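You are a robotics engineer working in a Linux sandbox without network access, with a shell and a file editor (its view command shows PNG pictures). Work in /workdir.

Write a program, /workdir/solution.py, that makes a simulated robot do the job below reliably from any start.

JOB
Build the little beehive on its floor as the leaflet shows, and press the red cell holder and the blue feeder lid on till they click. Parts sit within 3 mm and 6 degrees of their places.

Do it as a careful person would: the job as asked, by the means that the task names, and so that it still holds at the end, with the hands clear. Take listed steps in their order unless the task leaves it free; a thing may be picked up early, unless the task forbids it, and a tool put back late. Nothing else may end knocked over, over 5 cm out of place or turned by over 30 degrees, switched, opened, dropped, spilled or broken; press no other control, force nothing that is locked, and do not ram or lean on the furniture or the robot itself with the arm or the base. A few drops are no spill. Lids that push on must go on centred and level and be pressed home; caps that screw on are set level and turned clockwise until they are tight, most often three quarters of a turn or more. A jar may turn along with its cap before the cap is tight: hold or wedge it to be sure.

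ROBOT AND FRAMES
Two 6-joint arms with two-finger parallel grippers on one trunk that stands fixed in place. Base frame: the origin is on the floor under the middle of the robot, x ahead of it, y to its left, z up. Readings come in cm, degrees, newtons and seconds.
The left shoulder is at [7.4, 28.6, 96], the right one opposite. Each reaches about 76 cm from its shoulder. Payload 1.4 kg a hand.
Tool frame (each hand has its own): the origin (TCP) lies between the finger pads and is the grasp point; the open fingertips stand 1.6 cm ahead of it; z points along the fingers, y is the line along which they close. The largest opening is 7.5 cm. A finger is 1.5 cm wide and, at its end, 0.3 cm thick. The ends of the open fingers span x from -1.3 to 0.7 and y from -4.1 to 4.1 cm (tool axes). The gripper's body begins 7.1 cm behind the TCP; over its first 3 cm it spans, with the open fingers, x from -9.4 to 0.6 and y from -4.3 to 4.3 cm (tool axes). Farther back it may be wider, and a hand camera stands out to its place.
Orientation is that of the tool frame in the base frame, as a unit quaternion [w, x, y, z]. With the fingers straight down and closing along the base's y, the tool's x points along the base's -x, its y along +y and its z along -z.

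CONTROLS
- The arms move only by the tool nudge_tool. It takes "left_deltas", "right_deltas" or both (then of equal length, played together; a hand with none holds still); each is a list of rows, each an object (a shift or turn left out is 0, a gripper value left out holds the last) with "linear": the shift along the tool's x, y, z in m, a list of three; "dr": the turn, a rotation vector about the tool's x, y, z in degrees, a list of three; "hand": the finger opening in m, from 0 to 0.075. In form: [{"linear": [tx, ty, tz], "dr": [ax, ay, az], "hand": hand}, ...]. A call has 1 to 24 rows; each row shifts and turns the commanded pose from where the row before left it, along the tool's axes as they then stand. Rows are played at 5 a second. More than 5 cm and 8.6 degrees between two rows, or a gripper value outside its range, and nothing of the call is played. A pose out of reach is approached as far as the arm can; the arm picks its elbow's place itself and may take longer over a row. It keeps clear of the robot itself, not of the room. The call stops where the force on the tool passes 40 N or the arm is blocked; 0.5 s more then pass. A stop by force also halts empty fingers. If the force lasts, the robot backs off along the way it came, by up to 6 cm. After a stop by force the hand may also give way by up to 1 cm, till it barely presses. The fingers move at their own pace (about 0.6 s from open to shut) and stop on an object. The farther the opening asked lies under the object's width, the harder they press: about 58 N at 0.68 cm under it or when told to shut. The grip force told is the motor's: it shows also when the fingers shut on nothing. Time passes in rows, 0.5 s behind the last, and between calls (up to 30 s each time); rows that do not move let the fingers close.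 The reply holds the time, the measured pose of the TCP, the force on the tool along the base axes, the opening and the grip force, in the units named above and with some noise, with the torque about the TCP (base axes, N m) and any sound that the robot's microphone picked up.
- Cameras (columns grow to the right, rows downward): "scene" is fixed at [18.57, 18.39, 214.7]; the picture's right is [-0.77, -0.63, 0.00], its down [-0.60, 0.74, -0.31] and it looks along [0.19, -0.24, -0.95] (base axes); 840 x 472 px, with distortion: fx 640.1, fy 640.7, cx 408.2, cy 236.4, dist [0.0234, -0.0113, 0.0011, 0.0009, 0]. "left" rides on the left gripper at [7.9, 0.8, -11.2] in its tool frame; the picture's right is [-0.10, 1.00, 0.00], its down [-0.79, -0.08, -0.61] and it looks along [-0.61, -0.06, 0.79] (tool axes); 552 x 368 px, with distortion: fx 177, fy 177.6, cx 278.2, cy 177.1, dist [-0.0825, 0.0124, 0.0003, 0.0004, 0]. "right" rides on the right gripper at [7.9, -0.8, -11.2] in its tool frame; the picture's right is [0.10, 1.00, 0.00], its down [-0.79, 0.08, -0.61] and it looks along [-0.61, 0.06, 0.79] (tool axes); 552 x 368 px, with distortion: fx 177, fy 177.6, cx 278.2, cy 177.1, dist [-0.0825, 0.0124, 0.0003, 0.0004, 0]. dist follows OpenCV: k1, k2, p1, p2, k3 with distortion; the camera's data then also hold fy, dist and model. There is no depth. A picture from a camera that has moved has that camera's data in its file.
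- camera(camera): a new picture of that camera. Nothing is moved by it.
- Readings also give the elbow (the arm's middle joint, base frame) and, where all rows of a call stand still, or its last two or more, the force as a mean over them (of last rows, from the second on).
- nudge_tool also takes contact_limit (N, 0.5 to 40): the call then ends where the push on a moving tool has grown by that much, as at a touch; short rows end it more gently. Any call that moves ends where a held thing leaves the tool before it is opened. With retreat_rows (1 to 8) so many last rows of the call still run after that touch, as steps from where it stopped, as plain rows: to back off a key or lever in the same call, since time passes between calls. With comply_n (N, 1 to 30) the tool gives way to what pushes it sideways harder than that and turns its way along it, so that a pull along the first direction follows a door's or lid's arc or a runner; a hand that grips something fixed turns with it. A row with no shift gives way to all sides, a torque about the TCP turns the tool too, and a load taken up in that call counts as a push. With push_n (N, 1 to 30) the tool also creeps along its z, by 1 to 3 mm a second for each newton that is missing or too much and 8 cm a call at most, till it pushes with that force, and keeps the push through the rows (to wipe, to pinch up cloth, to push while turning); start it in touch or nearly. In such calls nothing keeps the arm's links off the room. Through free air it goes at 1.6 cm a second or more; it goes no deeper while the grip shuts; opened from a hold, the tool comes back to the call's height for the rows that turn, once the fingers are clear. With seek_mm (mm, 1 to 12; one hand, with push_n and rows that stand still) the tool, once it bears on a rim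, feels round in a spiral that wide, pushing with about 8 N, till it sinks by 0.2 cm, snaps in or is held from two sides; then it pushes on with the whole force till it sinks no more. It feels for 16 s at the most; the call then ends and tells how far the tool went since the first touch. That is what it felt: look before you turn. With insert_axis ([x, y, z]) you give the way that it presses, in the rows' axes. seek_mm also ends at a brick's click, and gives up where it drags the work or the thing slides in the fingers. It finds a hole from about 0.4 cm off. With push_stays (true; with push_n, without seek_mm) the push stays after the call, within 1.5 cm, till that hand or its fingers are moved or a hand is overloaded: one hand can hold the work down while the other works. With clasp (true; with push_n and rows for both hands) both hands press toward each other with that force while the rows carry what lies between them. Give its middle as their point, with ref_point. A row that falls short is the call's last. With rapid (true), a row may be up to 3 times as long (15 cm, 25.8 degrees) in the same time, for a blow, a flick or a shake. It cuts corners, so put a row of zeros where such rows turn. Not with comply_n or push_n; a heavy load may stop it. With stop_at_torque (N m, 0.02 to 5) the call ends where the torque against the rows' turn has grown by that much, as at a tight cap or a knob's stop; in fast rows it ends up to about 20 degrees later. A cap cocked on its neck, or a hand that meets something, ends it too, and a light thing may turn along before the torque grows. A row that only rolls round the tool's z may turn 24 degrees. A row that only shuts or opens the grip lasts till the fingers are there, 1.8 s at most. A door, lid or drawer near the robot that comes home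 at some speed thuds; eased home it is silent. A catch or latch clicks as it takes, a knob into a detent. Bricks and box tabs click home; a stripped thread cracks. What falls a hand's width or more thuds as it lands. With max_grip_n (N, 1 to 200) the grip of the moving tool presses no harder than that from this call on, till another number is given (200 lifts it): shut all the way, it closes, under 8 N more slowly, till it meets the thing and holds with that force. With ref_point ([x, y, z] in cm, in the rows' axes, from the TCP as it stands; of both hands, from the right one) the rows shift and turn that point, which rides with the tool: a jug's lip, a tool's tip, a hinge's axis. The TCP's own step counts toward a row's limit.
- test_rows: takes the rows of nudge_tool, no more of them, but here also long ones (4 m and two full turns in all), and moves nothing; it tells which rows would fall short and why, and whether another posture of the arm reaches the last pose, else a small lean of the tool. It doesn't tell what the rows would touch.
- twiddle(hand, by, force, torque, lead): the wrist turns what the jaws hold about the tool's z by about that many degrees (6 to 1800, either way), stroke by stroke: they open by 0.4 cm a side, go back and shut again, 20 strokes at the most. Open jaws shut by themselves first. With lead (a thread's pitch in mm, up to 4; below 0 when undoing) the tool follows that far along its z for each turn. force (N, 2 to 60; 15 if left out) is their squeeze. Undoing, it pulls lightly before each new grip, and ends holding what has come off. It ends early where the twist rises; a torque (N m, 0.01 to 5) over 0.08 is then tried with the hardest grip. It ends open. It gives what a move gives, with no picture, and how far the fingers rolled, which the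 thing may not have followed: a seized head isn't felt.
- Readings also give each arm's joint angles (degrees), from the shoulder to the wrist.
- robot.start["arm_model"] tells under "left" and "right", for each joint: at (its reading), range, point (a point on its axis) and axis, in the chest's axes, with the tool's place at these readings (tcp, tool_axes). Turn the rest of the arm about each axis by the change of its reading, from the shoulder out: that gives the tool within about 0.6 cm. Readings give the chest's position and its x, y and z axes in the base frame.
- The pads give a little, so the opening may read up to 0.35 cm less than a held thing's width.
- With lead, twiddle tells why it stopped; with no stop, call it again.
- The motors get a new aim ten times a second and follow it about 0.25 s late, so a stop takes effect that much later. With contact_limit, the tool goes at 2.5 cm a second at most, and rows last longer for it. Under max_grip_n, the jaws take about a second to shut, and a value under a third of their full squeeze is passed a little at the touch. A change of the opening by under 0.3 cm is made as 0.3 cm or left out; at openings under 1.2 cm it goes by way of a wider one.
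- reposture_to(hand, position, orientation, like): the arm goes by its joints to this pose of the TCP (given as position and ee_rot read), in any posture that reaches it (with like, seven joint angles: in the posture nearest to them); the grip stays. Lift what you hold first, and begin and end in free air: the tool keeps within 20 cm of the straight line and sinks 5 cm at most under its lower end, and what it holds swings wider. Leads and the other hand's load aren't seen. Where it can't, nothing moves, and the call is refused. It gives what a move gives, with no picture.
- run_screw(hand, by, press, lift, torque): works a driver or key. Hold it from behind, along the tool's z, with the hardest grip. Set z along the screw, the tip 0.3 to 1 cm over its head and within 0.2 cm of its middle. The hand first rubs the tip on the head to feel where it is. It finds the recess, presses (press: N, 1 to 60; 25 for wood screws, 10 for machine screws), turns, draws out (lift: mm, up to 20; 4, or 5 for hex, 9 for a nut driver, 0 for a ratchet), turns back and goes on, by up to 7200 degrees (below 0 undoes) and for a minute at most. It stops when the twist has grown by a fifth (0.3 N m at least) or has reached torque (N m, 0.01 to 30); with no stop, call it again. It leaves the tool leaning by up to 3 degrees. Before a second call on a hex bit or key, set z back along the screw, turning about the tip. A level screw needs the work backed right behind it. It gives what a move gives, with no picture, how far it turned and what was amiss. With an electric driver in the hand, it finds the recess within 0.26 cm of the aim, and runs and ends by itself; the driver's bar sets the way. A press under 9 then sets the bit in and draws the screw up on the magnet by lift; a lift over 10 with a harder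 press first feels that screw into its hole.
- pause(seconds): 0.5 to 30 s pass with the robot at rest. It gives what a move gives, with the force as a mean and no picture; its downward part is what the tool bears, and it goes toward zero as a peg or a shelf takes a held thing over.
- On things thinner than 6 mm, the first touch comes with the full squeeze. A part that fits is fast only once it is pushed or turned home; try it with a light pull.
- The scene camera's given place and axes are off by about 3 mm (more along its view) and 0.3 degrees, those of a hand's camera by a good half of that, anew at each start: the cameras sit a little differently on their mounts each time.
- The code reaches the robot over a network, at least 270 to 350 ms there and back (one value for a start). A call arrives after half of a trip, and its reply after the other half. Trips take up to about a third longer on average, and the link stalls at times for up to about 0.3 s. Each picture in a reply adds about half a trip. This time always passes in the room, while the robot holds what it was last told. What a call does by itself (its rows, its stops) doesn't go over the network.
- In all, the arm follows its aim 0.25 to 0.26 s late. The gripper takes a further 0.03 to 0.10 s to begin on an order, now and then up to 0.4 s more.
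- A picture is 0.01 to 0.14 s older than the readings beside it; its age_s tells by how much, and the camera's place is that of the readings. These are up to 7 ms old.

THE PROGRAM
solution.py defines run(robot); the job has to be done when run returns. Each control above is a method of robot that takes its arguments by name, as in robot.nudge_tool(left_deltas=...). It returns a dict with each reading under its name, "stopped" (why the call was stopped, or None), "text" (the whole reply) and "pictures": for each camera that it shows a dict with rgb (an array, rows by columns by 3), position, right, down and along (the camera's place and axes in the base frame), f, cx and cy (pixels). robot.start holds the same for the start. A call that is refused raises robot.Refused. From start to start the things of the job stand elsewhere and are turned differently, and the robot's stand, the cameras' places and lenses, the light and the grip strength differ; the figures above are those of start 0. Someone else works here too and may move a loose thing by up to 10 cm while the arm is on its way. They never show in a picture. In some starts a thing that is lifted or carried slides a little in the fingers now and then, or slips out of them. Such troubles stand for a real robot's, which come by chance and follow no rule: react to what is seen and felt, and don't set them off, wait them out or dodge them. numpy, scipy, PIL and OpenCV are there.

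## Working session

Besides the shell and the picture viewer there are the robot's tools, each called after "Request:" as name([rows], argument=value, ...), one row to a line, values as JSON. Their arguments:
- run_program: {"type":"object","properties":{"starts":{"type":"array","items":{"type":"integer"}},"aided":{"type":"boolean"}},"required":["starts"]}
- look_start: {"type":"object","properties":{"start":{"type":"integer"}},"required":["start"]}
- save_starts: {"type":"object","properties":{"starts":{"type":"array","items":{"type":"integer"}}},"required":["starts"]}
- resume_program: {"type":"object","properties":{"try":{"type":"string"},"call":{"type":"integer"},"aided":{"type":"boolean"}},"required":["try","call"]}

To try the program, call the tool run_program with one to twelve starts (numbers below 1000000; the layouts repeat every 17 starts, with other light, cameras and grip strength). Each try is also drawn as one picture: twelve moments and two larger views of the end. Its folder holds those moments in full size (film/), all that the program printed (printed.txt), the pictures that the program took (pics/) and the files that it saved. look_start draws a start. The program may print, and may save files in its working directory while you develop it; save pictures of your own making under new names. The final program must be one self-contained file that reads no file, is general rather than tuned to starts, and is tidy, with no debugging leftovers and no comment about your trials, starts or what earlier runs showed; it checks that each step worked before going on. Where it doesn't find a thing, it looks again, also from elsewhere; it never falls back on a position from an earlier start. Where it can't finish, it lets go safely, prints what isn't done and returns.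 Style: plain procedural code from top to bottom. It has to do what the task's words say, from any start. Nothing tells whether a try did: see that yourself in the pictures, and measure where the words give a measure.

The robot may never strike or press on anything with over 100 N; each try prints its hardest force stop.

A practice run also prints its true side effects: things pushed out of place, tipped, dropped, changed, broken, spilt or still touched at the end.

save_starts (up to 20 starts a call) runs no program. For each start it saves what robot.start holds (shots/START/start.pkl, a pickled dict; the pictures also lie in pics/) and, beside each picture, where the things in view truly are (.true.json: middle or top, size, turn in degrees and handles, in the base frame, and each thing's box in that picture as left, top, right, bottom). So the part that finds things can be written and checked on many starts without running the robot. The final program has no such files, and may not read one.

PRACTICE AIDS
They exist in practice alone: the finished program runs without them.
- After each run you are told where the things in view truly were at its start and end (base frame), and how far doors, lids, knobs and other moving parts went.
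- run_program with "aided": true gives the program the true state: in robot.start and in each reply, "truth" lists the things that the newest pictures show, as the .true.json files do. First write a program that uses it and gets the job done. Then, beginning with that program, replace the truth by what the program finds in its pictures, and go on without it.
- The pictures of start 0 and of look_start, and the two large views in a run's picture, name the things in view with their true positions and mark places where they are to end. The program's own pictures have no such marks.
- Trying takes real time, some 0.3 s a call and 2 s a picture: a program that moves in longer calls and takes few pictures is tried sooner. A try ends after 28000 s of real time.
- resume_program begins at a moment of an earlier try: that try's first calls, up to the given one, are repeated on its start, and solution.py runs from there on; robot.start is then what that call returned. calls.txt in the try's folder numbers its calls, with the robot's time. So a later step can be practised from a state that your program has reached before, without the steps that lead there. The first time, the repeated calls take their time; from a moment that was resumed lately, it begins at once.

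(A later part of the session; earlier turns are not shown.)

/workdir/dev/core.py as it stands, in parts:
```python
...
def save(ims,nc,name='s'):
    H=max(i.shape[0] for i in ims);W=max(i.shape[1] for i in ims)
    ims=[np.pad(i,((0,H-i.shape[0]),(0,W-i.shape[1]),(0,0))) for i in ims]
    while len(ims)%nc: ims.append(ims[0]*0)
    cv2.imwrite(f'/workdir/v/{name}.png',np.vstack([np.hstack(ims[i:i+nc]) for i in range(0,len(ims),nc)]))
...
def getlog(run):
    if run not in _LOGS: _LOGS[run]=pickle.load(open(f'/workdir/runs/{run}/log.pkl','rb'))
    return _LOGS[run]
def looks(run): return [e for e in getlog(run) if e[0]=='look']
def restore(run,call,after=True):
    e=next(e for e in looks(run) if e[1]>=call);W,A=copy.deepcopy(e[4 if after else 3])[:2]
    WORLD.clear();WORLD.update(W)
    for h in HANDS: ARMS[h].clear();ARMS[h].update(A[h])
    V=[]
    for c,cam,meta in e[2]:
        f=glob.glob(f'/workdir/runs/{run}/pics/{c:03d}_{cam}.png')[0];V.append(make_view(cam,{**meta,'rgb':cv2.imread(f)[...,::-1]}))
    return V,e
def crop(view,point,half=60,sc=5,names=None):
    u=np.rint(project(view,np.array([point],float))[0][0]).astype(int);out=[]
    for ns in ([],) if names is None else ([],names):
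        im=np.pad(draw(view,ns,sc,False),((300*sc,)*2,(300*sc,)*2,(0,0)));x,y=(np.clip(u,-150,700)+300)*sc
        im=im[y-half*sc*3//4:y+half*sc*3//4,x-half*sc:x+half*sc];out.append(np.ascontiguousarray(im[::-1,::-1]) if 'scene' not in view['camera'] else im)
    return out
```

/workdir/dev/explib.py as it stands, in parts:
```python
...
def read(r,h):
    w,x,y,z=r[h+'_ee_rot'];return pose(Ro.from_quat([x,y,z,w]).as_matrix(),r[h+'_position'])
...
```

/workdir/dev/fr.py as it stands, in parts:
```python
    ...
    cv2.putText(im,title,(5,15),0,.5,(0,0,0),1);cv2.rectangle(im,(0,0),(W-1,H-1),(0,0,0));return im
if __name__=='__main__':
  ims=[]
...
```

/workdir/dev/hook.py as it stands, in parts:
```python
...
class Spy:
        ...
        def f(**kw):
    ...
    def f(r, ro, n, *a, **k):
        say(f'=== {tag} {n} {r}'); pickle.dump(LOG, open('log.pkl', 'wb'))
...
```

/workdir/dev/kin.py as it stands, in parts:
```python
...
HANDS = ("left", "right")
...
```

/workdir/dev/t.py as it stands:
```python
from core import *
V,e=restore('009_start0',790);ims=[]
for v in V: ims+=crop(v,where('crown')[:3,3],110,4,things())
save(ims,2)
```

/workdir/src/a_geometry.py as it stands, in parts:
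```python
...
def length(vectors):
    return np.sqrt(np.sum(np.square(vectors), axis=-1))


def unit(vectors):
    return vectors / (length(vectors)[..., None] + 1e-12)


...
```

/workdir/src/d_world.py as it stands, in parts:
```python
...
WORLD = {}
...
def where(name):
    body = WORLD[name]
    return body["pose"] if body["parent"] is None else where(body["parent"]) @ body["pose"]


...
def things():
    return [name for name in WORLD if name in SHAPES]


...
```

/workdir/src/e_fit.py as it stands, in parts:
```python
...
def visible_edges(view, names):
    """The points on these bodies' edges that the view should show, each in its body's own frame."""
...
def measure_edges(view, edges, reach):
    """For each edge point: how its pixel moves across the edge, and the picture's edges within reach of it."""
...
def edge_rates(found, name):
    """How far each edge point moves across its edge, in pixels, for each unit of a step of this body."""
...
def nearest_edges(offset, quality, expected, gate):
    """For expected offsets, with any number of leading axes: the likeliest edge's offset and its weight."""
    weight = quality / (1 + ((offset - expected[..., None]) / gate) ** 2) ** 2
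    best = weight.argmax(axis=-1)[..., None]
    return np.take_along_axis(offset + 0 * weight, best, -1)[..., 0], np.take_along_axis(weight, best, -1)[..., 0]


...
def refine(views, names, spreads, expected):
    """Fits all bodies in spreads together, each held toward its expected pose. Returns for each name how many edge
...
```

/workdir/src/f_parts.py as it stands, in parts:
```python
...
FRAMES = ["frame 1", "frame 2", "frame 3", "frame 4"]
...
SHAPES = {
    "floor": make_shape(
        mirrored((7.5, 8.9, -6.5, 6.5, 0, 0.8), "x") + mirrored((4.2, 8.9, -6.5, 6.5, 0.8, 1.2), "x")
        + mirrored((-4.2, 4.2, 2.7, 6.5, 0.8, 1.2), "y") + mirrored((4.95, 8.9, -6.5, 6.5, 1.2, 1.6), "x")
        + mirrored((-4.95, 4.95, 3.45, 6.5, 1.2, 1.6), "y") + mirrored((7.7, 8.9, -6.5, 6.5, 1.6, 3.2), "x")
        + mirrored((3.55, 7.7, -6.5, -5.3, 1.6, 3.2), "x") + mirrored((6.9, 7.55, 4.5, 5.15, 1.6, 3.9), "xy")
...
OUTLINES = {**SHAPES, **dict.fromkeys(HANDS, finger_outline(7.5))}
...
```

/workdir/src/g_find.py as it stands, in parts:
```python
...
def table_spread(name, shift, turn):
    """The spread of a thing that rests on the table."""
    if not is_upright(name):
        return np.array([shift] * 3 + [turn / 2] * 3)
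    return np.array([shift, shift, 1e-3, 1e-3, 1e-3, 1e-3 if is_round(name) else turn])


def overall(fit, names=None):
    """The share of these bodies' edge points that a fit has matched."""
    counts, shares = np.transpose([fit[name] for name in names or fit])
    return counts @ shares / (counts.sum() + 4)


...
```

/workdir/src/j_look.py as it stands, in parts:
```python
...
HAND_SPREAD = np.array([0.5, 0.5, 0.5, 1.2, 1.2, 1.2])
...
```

View /workdir/v/s.png

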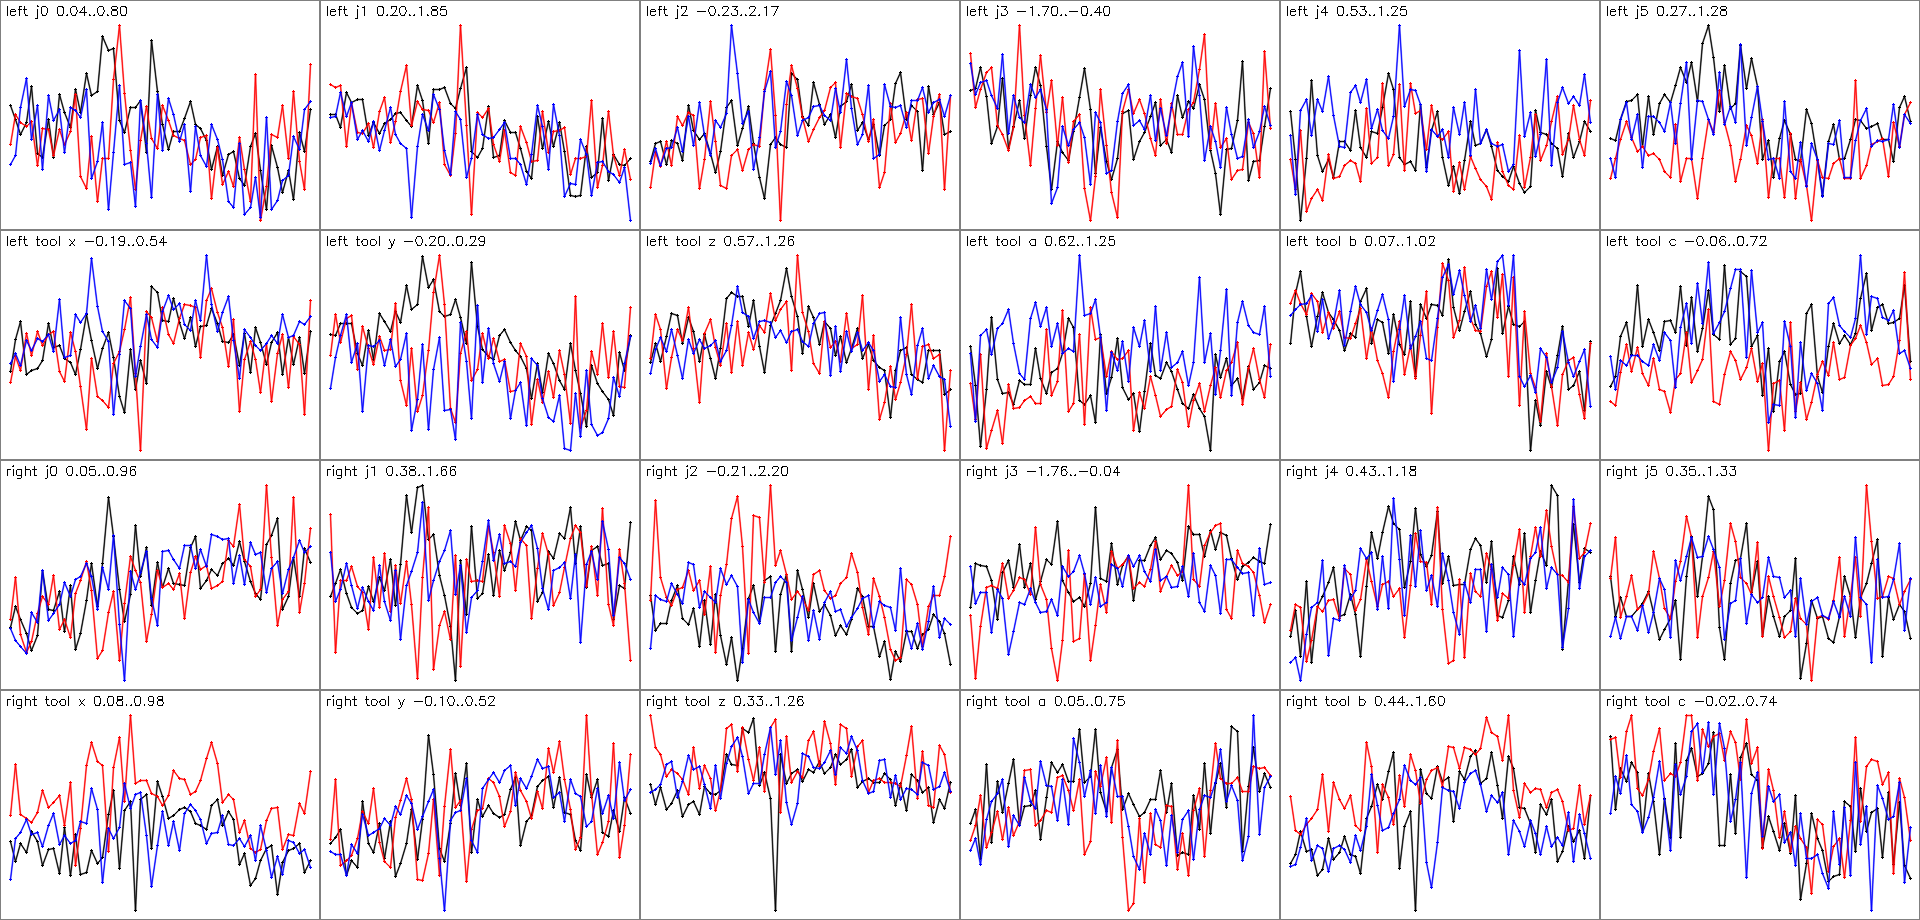

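```bash
cd /workdir; for s in 0 3 5 13; do ls runs/009_start$s/pics | grep -c png; ls runs/009_start$s/pics | grep png | sort -n | sed -n '1,12p;$p' | tr '\n' ' '; echo; done;  ls runs/009_start0/pics | grep png | sort -n | tr '\n' ' ' | cut -c1-3000; grep -c camera runs/009_start0/calls.txt; ls runs/009_start0/film | head -20
```

```text
453
000_left.png 000_right.png 000_scene.png 004_scene.png 005_left.png 006_right.png 010_scene.png 011_left.png 012_right.png 024_left.png 028_left.png 040_left.png 1444_left.png 
595
000_left.png 000_right.png 000_scene.png 004_scene.png 005_left.png 006_right.png 010_scene.png 011_left.png 012_right.png 024_left.png 028_left.png 036_left.png 2024_right.png 
143
000_left.png 000_right.png 000_scene.png 004_scene.png 005_left.png 006_right.png 010_scene.png 011_left.png 012_right.png 024_right.png 028_right.png 039_right.png 609_left.png 
55
000_left.png 000_right.png 000_scene.png 004_scene.png 005_left.png 006_right.png 010_scene.png 011_left.png 012_right.png 016_scene.png 017_left.png 018_right.png 170_right.png 
000_left.png 000_right.png 000_scene.png 004_scene.png 005_left.png 006_right.png 010_scene.png 011_left.png 012_right.png 024_left.png 028_left.png 040_left.png 044_left.png 057_left.png 061_left.png 065_left.png 076_left.png 080_left.png 096_left.png 100_right.png 104_right.png 112_right.png 116_right.png 131_right.png 135_right.png 138_right.png 148_right.png 151_right.png 163_right.png 166_left.png 188_left.png 210_left.png 216_left.png 229_right.png 233_right.png 240_right.png 243_left.png 244_right.png 247_left.png 248_right.png 250_left.png 251_right.png 260_left.png 261_right.png 264_left.png 265_right.png 269_left.png 270_right.png 280_left.png 281_right.png 287_left.png 288_right.png 292_right.png 295_right.png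 302_right.png 306_left.png 307_right.png 311_left.png 312_right.png 316_left.png 317_right.png 321_left.png 322_right.png 327_left.png 328_right.png 331_left.png 332_right.png 335_left.png 336_right.png 339_left.png 340_right.png 343_left.png 344_right.png 348_left.png 349_right.png 354_left.png 355_right.png 359_left.png 360_right.png 363_left.png 364_right.png 367_left.png 368_right.png 372_left.png 373_right.png 376_left.png 377_right.png 381_left.png 383_right.png 387_left.png 388_right.png 393_left.png 394_right.png 400_left.png 401_right.png 405_right.png 407_right.png 417_right.png 421_left.png 422_right.png 427_left.png 428_right.png 432_left.png 433_right.png 435_left.png 436_right.png 438_left.png 439_right.png 442_left.png 443_right.png 447_left.png 448_right.png 452_left.png 453_right.png 461_left.png 462_right.png 468_left.png 469_right.png 472_right.png 475_right.png 487_right.png 489_left.png 490_right.png 492_left.png 493_right.png 497_left.png 498_right.png 501_left.png 502_right.png 506_left.png 508_right.png 512_left.png 513_right.png 516_left.png 517_right.png 524_left.png 525_right.png 531_left.png 532_right.png 535_right.png 538_right.png 547_right.png 551_left.png 552_right.png 555_left.png 556_right.png 562_left.png 563_right.png 567_left.png 568_right.png 574_left.png 575_right.png 581_left.png 582_right.png 585_right.png 587_right.png 599_right.png 602_left.png 603_right.png 607_left.png 608_right.png 612_left.png 613_right.png 616_left.png 617_right.png 625_left.png 626_right.png 632_left.png 633_right.png 636_right.png 638_right.png 647_right.png 652_left.png 653_right.png 656_left.png 657_right.png 661_left.png 662_right.png 666_left.png 667_right.png 670_left.png 671_right.png 678_left.png 679_right.png 685_left.png 686_right.png 690_right.png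 693_right.png 702_right.png 705_left.png 706_right.png 710_left.png 711_right.png 715_left.png 716_right.png 718_left.png 719_right.png 723_left.png 724_right.png 727_left.png 728_right.png 730_left.png 731_right.png 733_left.png 734_right.png 742_left.png 743_right.png 749_left.png 750_right.png 753_right.png 756_right.png 769_right.png 771_left.png 772_right.png 776_left.png 777_right.png 781_left.png 782_right.png 784_left.png 785_right.png 792_left.png 793_
450
00_0s.png
01_52s.png
02_125s.png
03_205s.png
04_325s.png
05_622s.png
06_767s.png
07_1048s.png
08_1296s.png
09_1598s.png
10_2185s.png
11_2361s.png
```

```bash
cd /workdir; export OMP_NUM_THREADS=1 OPENBLAS_NUM_THREADS=1; python - <<'E'
s=open('dev/core.py').read()
s=s.replace("""f=glob.glob(f'/workdir/runs/{run}/pics/{c:03d}_{cam}.png')[0];""","f=picfile(run,c);assert cam in f;")
s+='''
_PF={}
def picfile(run,c):
    if run not in _PF:
        calls=[p[0] for e in looks(run) for p in e[2]]+[e[1] for e in getlog(run) if e[0]=='pic']
        allc=[int(l.split()[0]) for l in open(f'/workdir/runs/{run}/calls.txt') if l.split()[-1]=='camera' or 'camera' in l]
        fs=sorted((f for f in glob.glob(f'/workdir/runs/{run}/pics/*.png') if '/000_' not in f),key=lambda f:int(f.split('/')[-1].split('_')[0]))
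        _PF[run]=dict(zip(allc[::-1],fs[::-1]))
    return _PF[run][c]
'''
open('dev/core.py','w').write(s)
E
python dev/t.py
```

```text
(no output)
```

View /workdir/v/s.png

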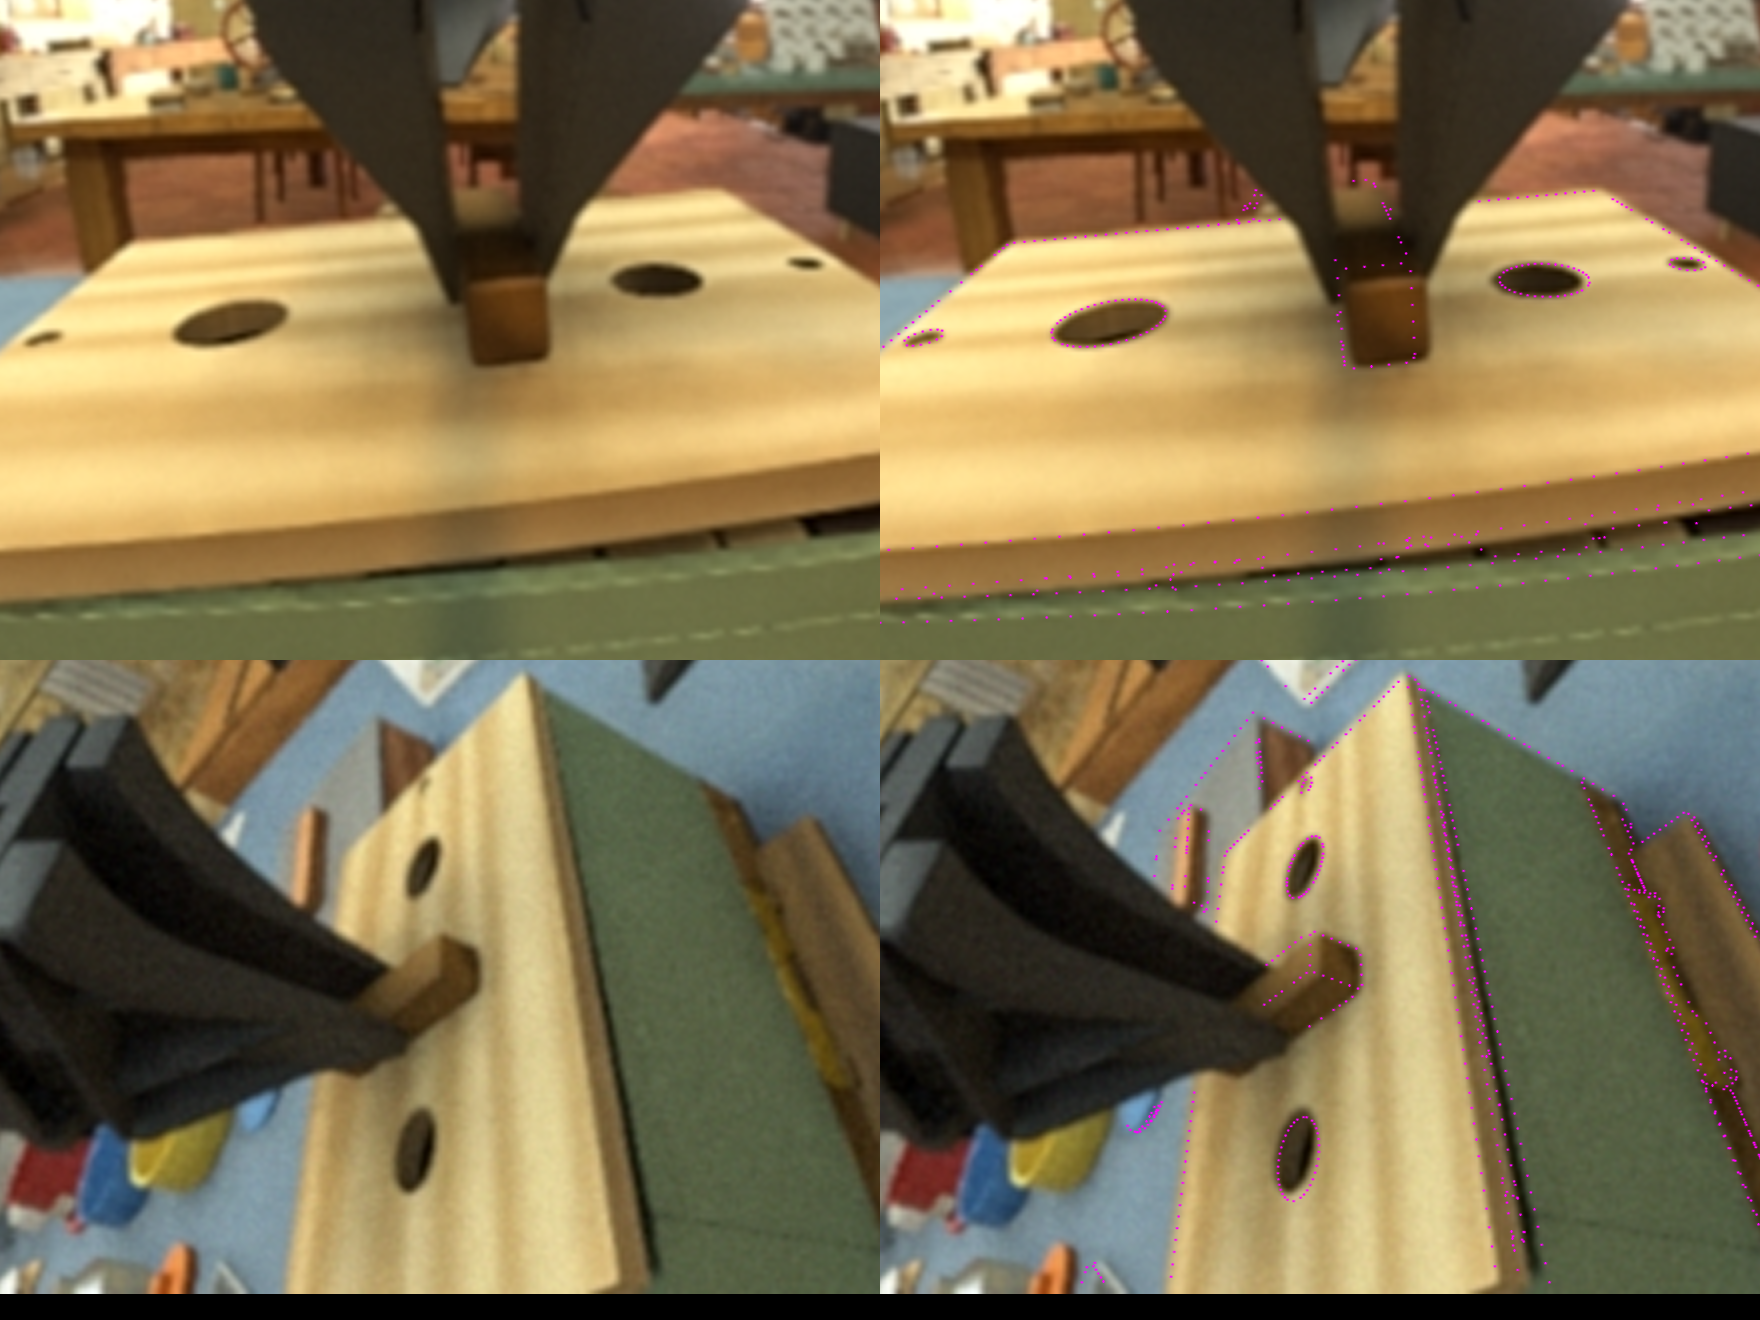

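```bash
cd /workdir; export OMP_NUM_THREADS=1 OPENBLAS_NUM_THREADS=1; cat > dev/t.py <<'E'
from core import *
V,e=restore('009_start0',510);ims=[]
for v in V: ims+=crop(v,where('box')[:3,3]+(0,0,9),110,4,things())
save(ims,2)
E
python dev/t.py
```

```text
(no output)
```

View /workdir/v/s.png

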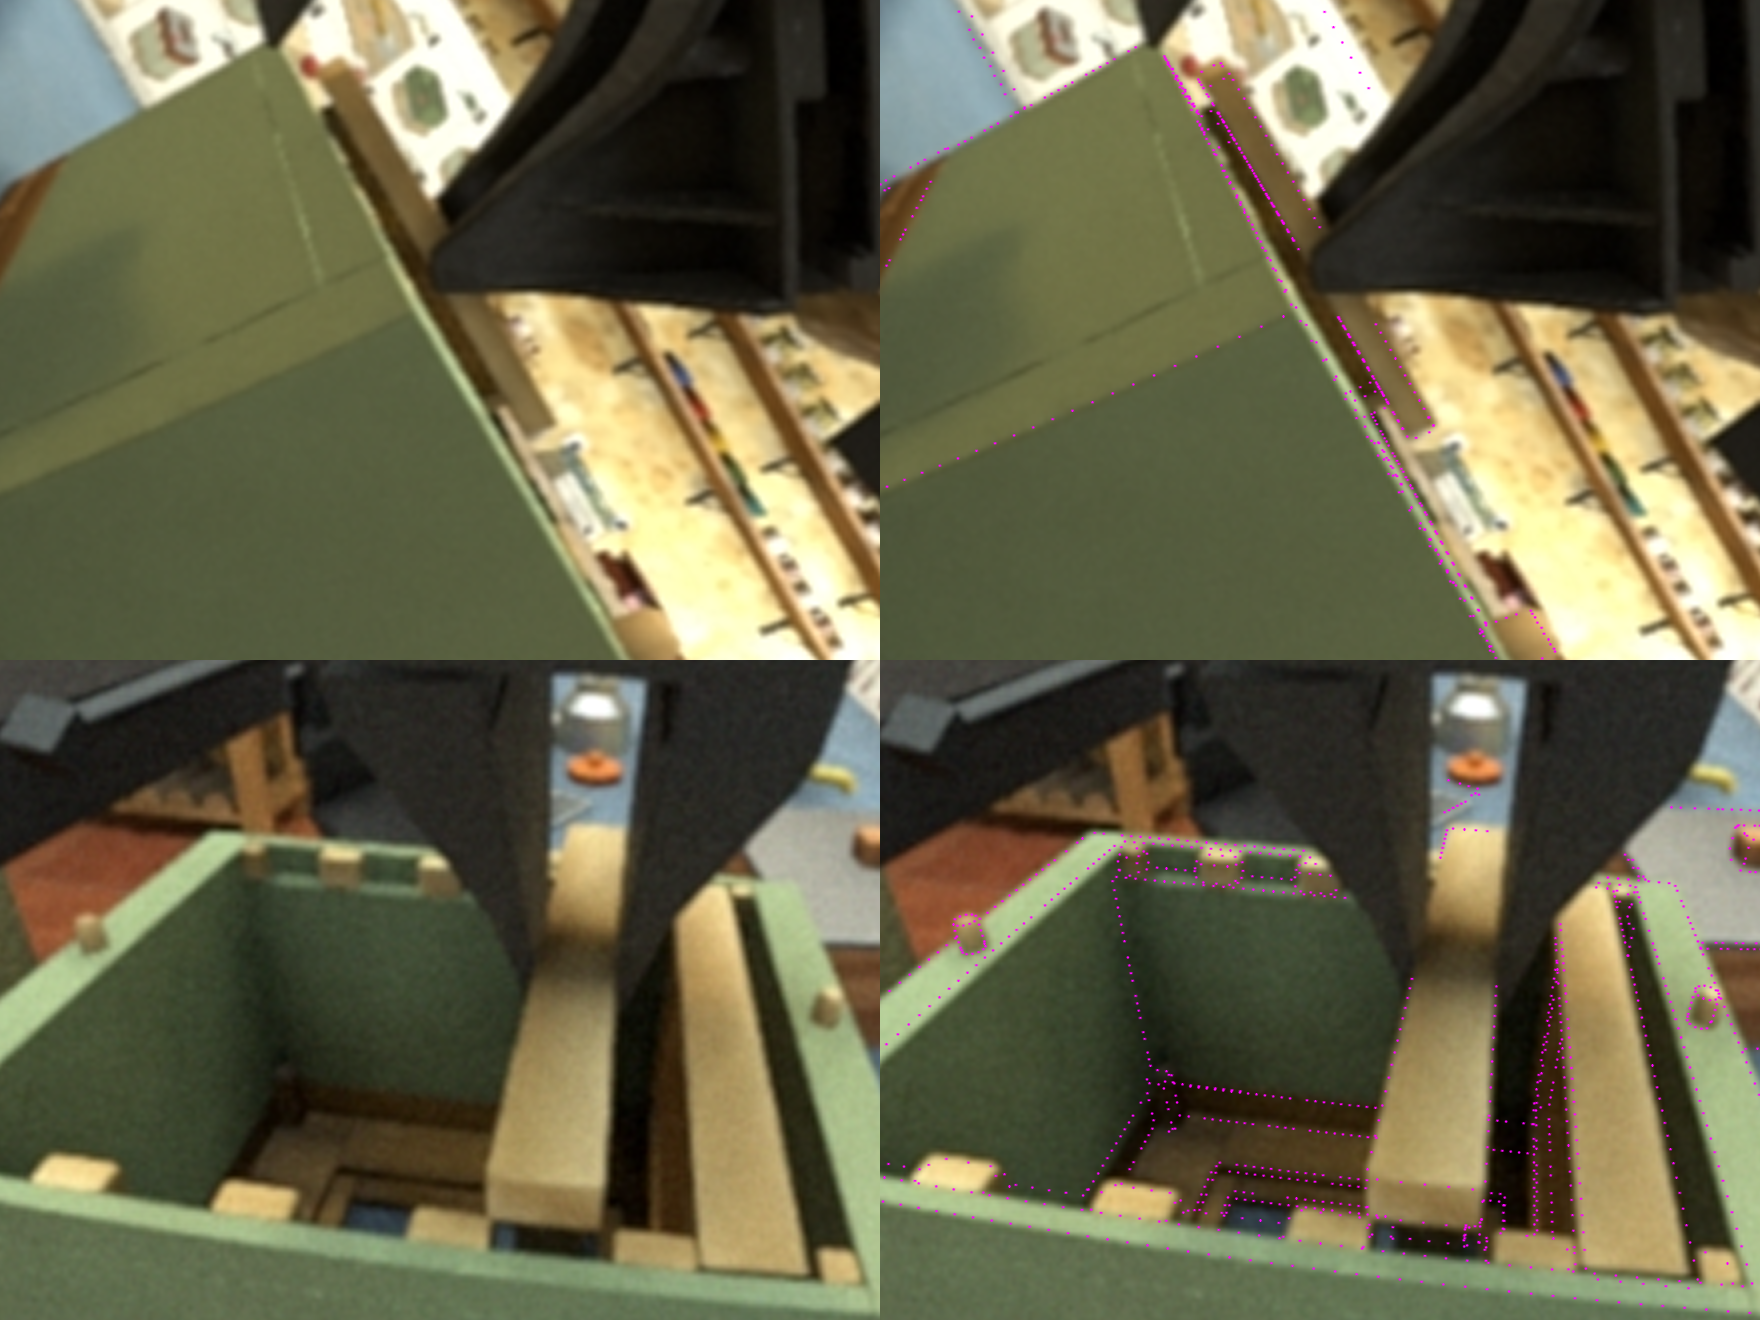

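```bash
cd /workdir; export OMP_NUM_THREADS=1 OPENBLAS_NUM_THREADS=1; cat > dev/df.py <<'E'
"""fit the dims of the shapes to logged looks: python dev/df.py run:from:to ..."""
from core import *
import core
SPEC={};_ms=make_shape
def keepspec(boxes=(),tubes=(),holes=(),spacing=.3):
    s=_ms(boxes,tubes,holes,spacing);s['holes']=np.array(holes,float).reshape(-1,4);s['spacing']=spacing;return s
g={**vars(core),'make_shape':keepspec};exec(open('/workdir/src/f_parts.py').read(),g)
BASE={n:s for n,s in g['SHAPES'].items() if n not in('leaflet','sheet')}
kind=lambda n:'frame' if n in FRAMES else n
D={}
def K(n,ax,v): return (kind(n),ax,round(abs(v),3))
def val(n,ax,v): return v+(1 if v>=0 else -1)*D.get(K(n,ax,v),0) if v or ax==2 else 0.
def rebuild():
    for n,s in BASE.items():
        B=[[val(n,i//2,v) for i,v in enumerate(b)] for b in s['boxes']]
        T=[[val(n,'c',t[0]),t[1],val(n,'r',t[2]),val(n,'r',t[3]),val(n,2,t[4]),val(n,2,t[5])] for t in s['tubes']]
        H=[[val(n,'c',h[0]),h[1],val(n,'r',h[2]),val(n,2,h[3])] for h in s['holes']]
        SHAPES[n]=OUTLINES[n]=keepspec(B,T,H)
def keys_of(n,P,A,push):
    s,b=SHAPES[n],BASE[n];out=[];done=np.zeros(len(P),bool)
    def near(ax,vals,olds,sel,rate):
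        for v,o in set(zip(np.round(vals,5),olds)):
            m=sel&(np.abs(P[:,ax]-v)<1e-4)
            if m.any(): out.append((K(n,ax,o),m,rate*(1 if o>=0 else -1)))
    rings=[(t[0],t[1],t[k],o[0],o[k]) for t,o in zip(s['tubes'],b['tubes']) for k in(2,3) if o[k]]+[(t[0],t[1],t[2],o[0],o[2]) for t,o in zip(s['holes'],b['holes'])]
    for x,y,r,ox,orr in set(rings):
        d=P[:,:2]-(x,y);m=(np.abs(length(d)-r)<1e-5)&~done;done|=m
        out.append((K(n,'r',orr),m,np.sum(unit(d)*push[:,:2],1)))
        if ox: out.append((K(n,'c',ox),m,push[:,0]*np.sign(ox)))
    zs=lambda q:np.r_[q['boxes'][:,4:].ravel(),q['tubes'][:,4:].ravel(),q['holes'][:,3]]
    near(2,zs(s),zs(b),np.abs(A[:,2])<.5,push[:,2])
    for ax in(0,1): near(ax,s['boxes'][:,2*ax:2*ax+2].ravel(),b['boxes'][:,2*ax:2*ax+2].ravel(),~done&(np.abs(A[:,ax])<.5),push[:,ax])
    return out
FIX={'floor':[(0,8.9),(1,6.5),(1,9.5),(2,0),(2,3.9)],'grille':[(0,4.8),(1,3.3),(2,0),(2,1.6)],'block':[(0,3.4),(1,.6),(2,0),(2,1.55)],'box':[(0,8.9),(1,6.5),(2,0),(2,9.75)],'frame':[(0,.8),(1,6),(2,7.6),(2,0)],'dummy':[(0,.8),(1,6),(2,7.6),(2,0)],'crown':[(0,8.9),(1,6.5),(2,0),(2,2.4)],'roof':[(0,10),(1,7.6),(2,0),(2,7.8)],'stand':[(0,8.5),(1,6.3),(2,0),(2,8.2)],'holder':[('r',1.4),(2,0),(2,2)],'dish':[('r',3),(2,0),(2,3)],'cup':[('r',1.25),(2,0),(2,1.9)],'lid':[('r',3),(2,0),(2,1.8)]}
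FIX={(n,)+k for n,v in FIX.items() for k in v}
def main(args):
    items=[]
    for a in args:
        run,lo,hi,st=a.split(':');last=None
        for e in looks(run):
            if int(lo)<=e[1]<=int(hi) and overall(e[6])>.55:
                p=np.r_[e[4][1]['left']['joints'],e[4][1]['right']['joints']]
                if last is None or np.abs(p-last).max()>float(st): items.append([run,e[1],None]);last=p
    print(len(items),'looks');IDX={}
    for it,gate in enumerate((2.5,1.8,1.3,1.0)):
        H=np.zeros((400,400));G=np.zeros(400);sup={}
        for item in items:
            V,e=restore(item[0],item[1]);V=[v for v in V if 'scene' not in v['camera']]
            if item[2]: WORLD.update(item[2])
            names=[n for n in things() if n in BASE];fr={v['camera'][:-7]:HAND_SPREAD for v in V}
            for n in names:
                p=WORLD[n]['parent'];fr[n]=table_spread(n,.3,1.5) if p is None else np.array([.3,.3,.3,2,2,2]) if p in HANDS else np.array([.15,.15,.3 if n in FRAMES+['dummy','box'] else .15,.5,.5,.7])
            fit=refine(V,names,fr,{n:WORLD[n]['pose'] for n in fr});item[2]=copy.deepcopy(WORLD)
            for n in names: sup[kind(n)]=sup.get(kind(n),0)+np.array([fit[n][0],fit[n][0]*fit[n][1]])
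            sc=np.concatenate(list(fr.values()));RP=[];RD=[];O=[];Q=[]
            for v in V:
                ed=visible_edges(v,names)
                if not ed: continue
                f=measure_edges(v,ed,5);rd=np.zeros((len(f['push']),400));o=0
                for n,(P,A) in ed.items():
                    push=f['push'][o:o+len(P)]@where(n)[:3,:3]
                    for k,m,r in keys_of(n,P,A,push):
                        if k not in FIX: rd[o:o+len(P),IDX.setdefault(k,len(IDX))]+=m*r
                    o+=len(P)
                RD.append(rd);RP.append(np.hstack([edge_rates(f,b) for b in fr])*sc);O.append(f['offset']);Q.append(f['quality'])
            RD,RP,O,Q=map(np.vstack,(RD,RP,O,Q));t,w=nearest_edges(O,Q,np.zeros(len(O)),gate)
            Hp=np.linalg.inv((RP.T*w)@RP+np.eye(len(sc)));X=(RD.T*w)@RP
            H+=(RD.T*w)@RD-X@Hp@X.T;G+=(RD.T*w)@t-X@Hp@((RP.T*w)@t)
        cur=np.zeros(400)
        for k,i in IDX.items(): cur[i]=D.get(k,0)
        lam=3000;d=np.linalg.solve(H+np.eye(400)*lam,G-lam*cur*.3)*1.3
        for k,i in IDX.items(): D[k]=cur[i]+d[i]
        print(it,{n:round(s[1]/max(s[0],1),2) for n,s in sup.items()},flush=True);rebuild()
    for n in sorted({k[0] for k in IDX}):
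        print(n,' '.join(f"{'xyz'[k[1]] if k[1] in(0,1,2) else k[1]}{k[2]:g}>{k[2]+D[k]:.2f}({H[IDX[k],IDX[k]]/1e3:.0f})" for k in sorted((k for k in IDX if k[0]==n),key=str)))
if __name__=='__main__': main(sys.argv[1:])
E
time python dev/df.py 009_start0:20:1100:1.5 009_start3:20:480:1.5 009_start5:20:300:1.5 009_start13:20:66:1.5
```

```text
232 looksTraceback (most recent call last):
  File "/workdir/dev/df.py", line 76, in <module>
    if __name__=='__main__': main(sys.argv[1:])
                             ~~~~^^^^^^^^^^^^^^
  File "/workdir/dev/df.py", line 62, in main
    for k,m,r in keys_of(n,P,A,push):
                 ~~~~~~~^^^^^^^^^^^^
  File "/workdir/dev/df.py", line 25, in keys_of
    rings=[(t[0],t[1],t[k],o[0],o[k]) for t,o in zip(s['tubes'],b['tubes']) for k in(2,3) if o[k]]+[(t[0],t[1],t[2],o[0],o[2]) for t,o in zip(s['holes'],b['holes'])]
                                                                                                                                              ~^^^^^^^^^
KeyError: 'holes'

real	0m1.759s
user	0m1.572s
sys	0m0.176s
```

```bash
cd /workdir; export OMP_NUM_THREADS=1 OPENBLAS_NUM_THREADS=1; sed -i "s/    print(len(items),'looks');IDX={}/    print(len(items),'looks');IDX={};rebuild()/" dev/df.py; time python dev/df.py 009_start0:20:1100:1.5 009_start3:20:480:1.5 009_start5:20:300:1.5 009_start13:20:66:1.5
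```

```text
232 looks
0 {'roof': np.float64(0.75), 'crown': np.float64(0.7), 'floor': np.float64(0.62), 'stand': np.float64(0.74), 'frame': np.float64(0.77), 'dummy': np.float64(0.76), 'box': np.float64(0.67), 'grille': np.float64(0.77), 'dish': np.float64(0.85), 'lid': np.float64(0.66), 'block': np.float64(0.83), 'holder': np.float64(0.88), 'cup': np.float64(0.93)}
1 {'roof': np.float64(0.83), 'crown': np.float64(0.79), 'floor': np.float64(0.72), 'stand': np.float64(0.76), 'frame': np.float64(0.82), 'dummy': np.float64(0.79), 'box': np.float64(0.77), 'grille': np.float64(0.8), 'dish': np.float64(0.88), 'lid': np.float64(0.79), 'block': np.float64(0.84), 'holder': np.float64(0.9), 'cup': np.float64(0.94)}
2 {'roof': np.float64(0.9), 'crown': np.float64(0.86), 'floor': np.float64(0.81), 'stand': np.float64(0.77), 'frame': np.float64(0.83), 'dummy': np.float64(0.8), 'box': np.float64(0.8), 'grille': np.float64(0.8), 'dish': np.float64(0.9), 'lid': np.float64(0.9), 'block': np.float64(0.85), 'holder': np.float64(0.91), 'cup': np.float64(0.94)}
3 {'roof': np.float64(0.89), 'crown': np.float64(0.88), 'floor': np.float64(0.82), 'stand': np.float64(0.77), 'frame': np.float64(0.83), 'dummy': np.float64(0.8), 'box': np.float64(0.81), 'grille': np.float64(0.81), 'dish': np.float64(0.9), 'lid': np.float64(0.9), 'block': np.float64(0.87), 'holder': np.float64(0.91), 'cup': np.float64(0.94)}
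block x1.2>1.07(8) z0.6>0.71(5)
box c8.2>8.20(132) r0.25>0.26(248) x0.9>0.91(48) x2.1>2.09(49) x3.9>3.91(47) x5.1>5.09(46) x6.9>6.91(48) x7.5>7.46(42) x7.7>7.50(388) y5.3>5.39(129) y5.45>5.51(252) y6.1>6.07(472) z8.2>8.04(149) z8.8>8.97(288) z9>9.00(498)
crown c4.3>4.21(89) c4.9>4.79(87) c8.2>8.19(70) r0.38>0.34(136) r0.95>0.94(197) r1.15>1.14(207) x0.4>0.61(80) x1.6>1.90(87) y3>3.09(56) z0.6>0.82(289)
dish r0.6>0.65(161) r1>1.00(0) r2.7>2.67(398) z0.5>0.59(64) z0.8>0.91(63) z2>2.30(59)
dummy x0.4>0.50(21) y4.9>5.00(6) z6.8>6.69(17)
floor x2.5>2.60(35) x3.3>3.36(21) x3.55>3.53(72) x4.2>4.23(109) x4.95>4.93(201) x5.5>5.47(145) x6.9>6.73(63) x7.5>7.46(9) x7.55>7.52(102) x7.7>7.54(388) y2.7>2.73(102) y3.45>3.46(231) y4.5>4.67(64) y4.9>5.03(21) y5.15>5.20(42) y5.3>5.54(333) y6.65>6.64(24) y6.9>6.91(38) z0.8>0.77(81) z1.2>0.82(113) z1.6>1.43(262) z1.9>1.72(16) z3.2>3.02(307)
frame x0.2>0.30(64) x0.6>0.61(226) y4.3>4.43(139) y4.9>4.97(163) z0.6>0.65(52) z6.8>6.69(185)
grille x2>1.96(29) y0.5>0.54(119) z0.3>0.37(33)
holder r0.85>0.75(12) z0.8>0.76(30)
lid r0.7>0.85(33) r2.6>2.66(2) z0.3>0.08(36) z0.6>0.67(47)
roof x4.5>4.43(19) x9.9>9.78(59) y0.9>0.87(50) y7.5>7.43(76) z5.7>6.03(157) z6>6.05(185)
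stand x1.1>1.12(27) x2.3>2.28(24) x4.5>4.54(35) x5.7>5.71(35) x7.9>7.94(12) y5.4>5.41(194) z0.6>0.53(44) z8>7.80(35)
real	6m48.754s
user	6m47.499s
sys	0m1.008s
```

```bash
cd /workdir; export OMP_NUM_THREADS=1 OPENBLAS_NUM_THREADS=1; grep -E "^\[(108[3-9]|109[0-6]) " runs/009_start0/trace.txt | grep -v creep | cut -c1-200; cat > dev/t.py <<'E'
from core import *
ims=[]
for c,n,h in((1060,'holder',40),(1083,'holder',40),(1267,'lid',50),(1283,'lid',50)):
    V,e=restore('009_start0',c)
    for v in V: ims+=[cv2.resize(i,(480,360),interpolation=cv2.INTER_CUBIC) for i in crop(v,where(n)[:3,3]+(0,0,.5),h,6)]
for r,c,n,h in(('009_start0',46,'dish',50),('009_start0',1224,'cup',36),('009_start0',1253,'lid',50),('009_start0',1366,'roof',130)):
    V,e=restore(r,c)
    for v in V: ims+=[cv2.resize(i,(480,360),interpolation=cv2.INTER_CUBIC) for i in crop(v,where(n)[:3,3]+(0,0,1+3*(n=='roof')),h,6)]
save(ims,4)
E
python dev/t.py
```

```text
[1083 1854s] look 0.9s all 0.72 l:0.05,0.1 r:0.16,0.5 | holder n90 s0.53 c120,0.77 d0.11,0.4 MISS [ 0.2   0.3   0.54  0.95 -1.31  0.  ] | crown n662 s0.71 c193,0.45 d0.11,0.2
[1083 1854s] === seat_part holder True
[1084 1858s] bear 10 [-1.9, -1.3, 10.7] [ 37.11 -11.63  89.07]
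[1085 1860s] bear 17 [-5.4, -2.6, 17.0] [ 37.08 -11.72  88.72]
[1086 1862s] bear 24 [-7.1, -5.6, 26.9] [ 36.94 -11.78  88.23]
[1087 1863s] bear 30 [-9.0, -7.5, 36.8] [ 36.67 -11.82  87.88]
[1088 1865s] STOPPED nudge_tool stopped in row 2 (right hand): the force on the tool passed its limit at 43 N (the readings are from after the stop); the commanded pose is now the measured one
[1089 1866s] bear 34 [-1.6, -2.1, 5.1] [ 37.05 -11.49  88.79]
[1089 1866s] === press_home holder False
[1090 1867s] bear 0 [2.0, 0.3, 1.2] [ 37.07 -11.52  88.8 ]
[1091 1869s] grip right 3.42 3.43 0.0
[1096 1875s] look 0.9s all 0.76 l:0.14,0.2 r:0.12,0.1 | holder n185 s0.91 c206,0.89 d0.38,3.2 MISS [ 0.15  0.11  0.18  1.87 -1.95 -0.  ]
[1096 1875s] === build_in holder False
[1096 1875s] plan holder ('right', '1.2 pitch 0 open 5.199999999999999')
```

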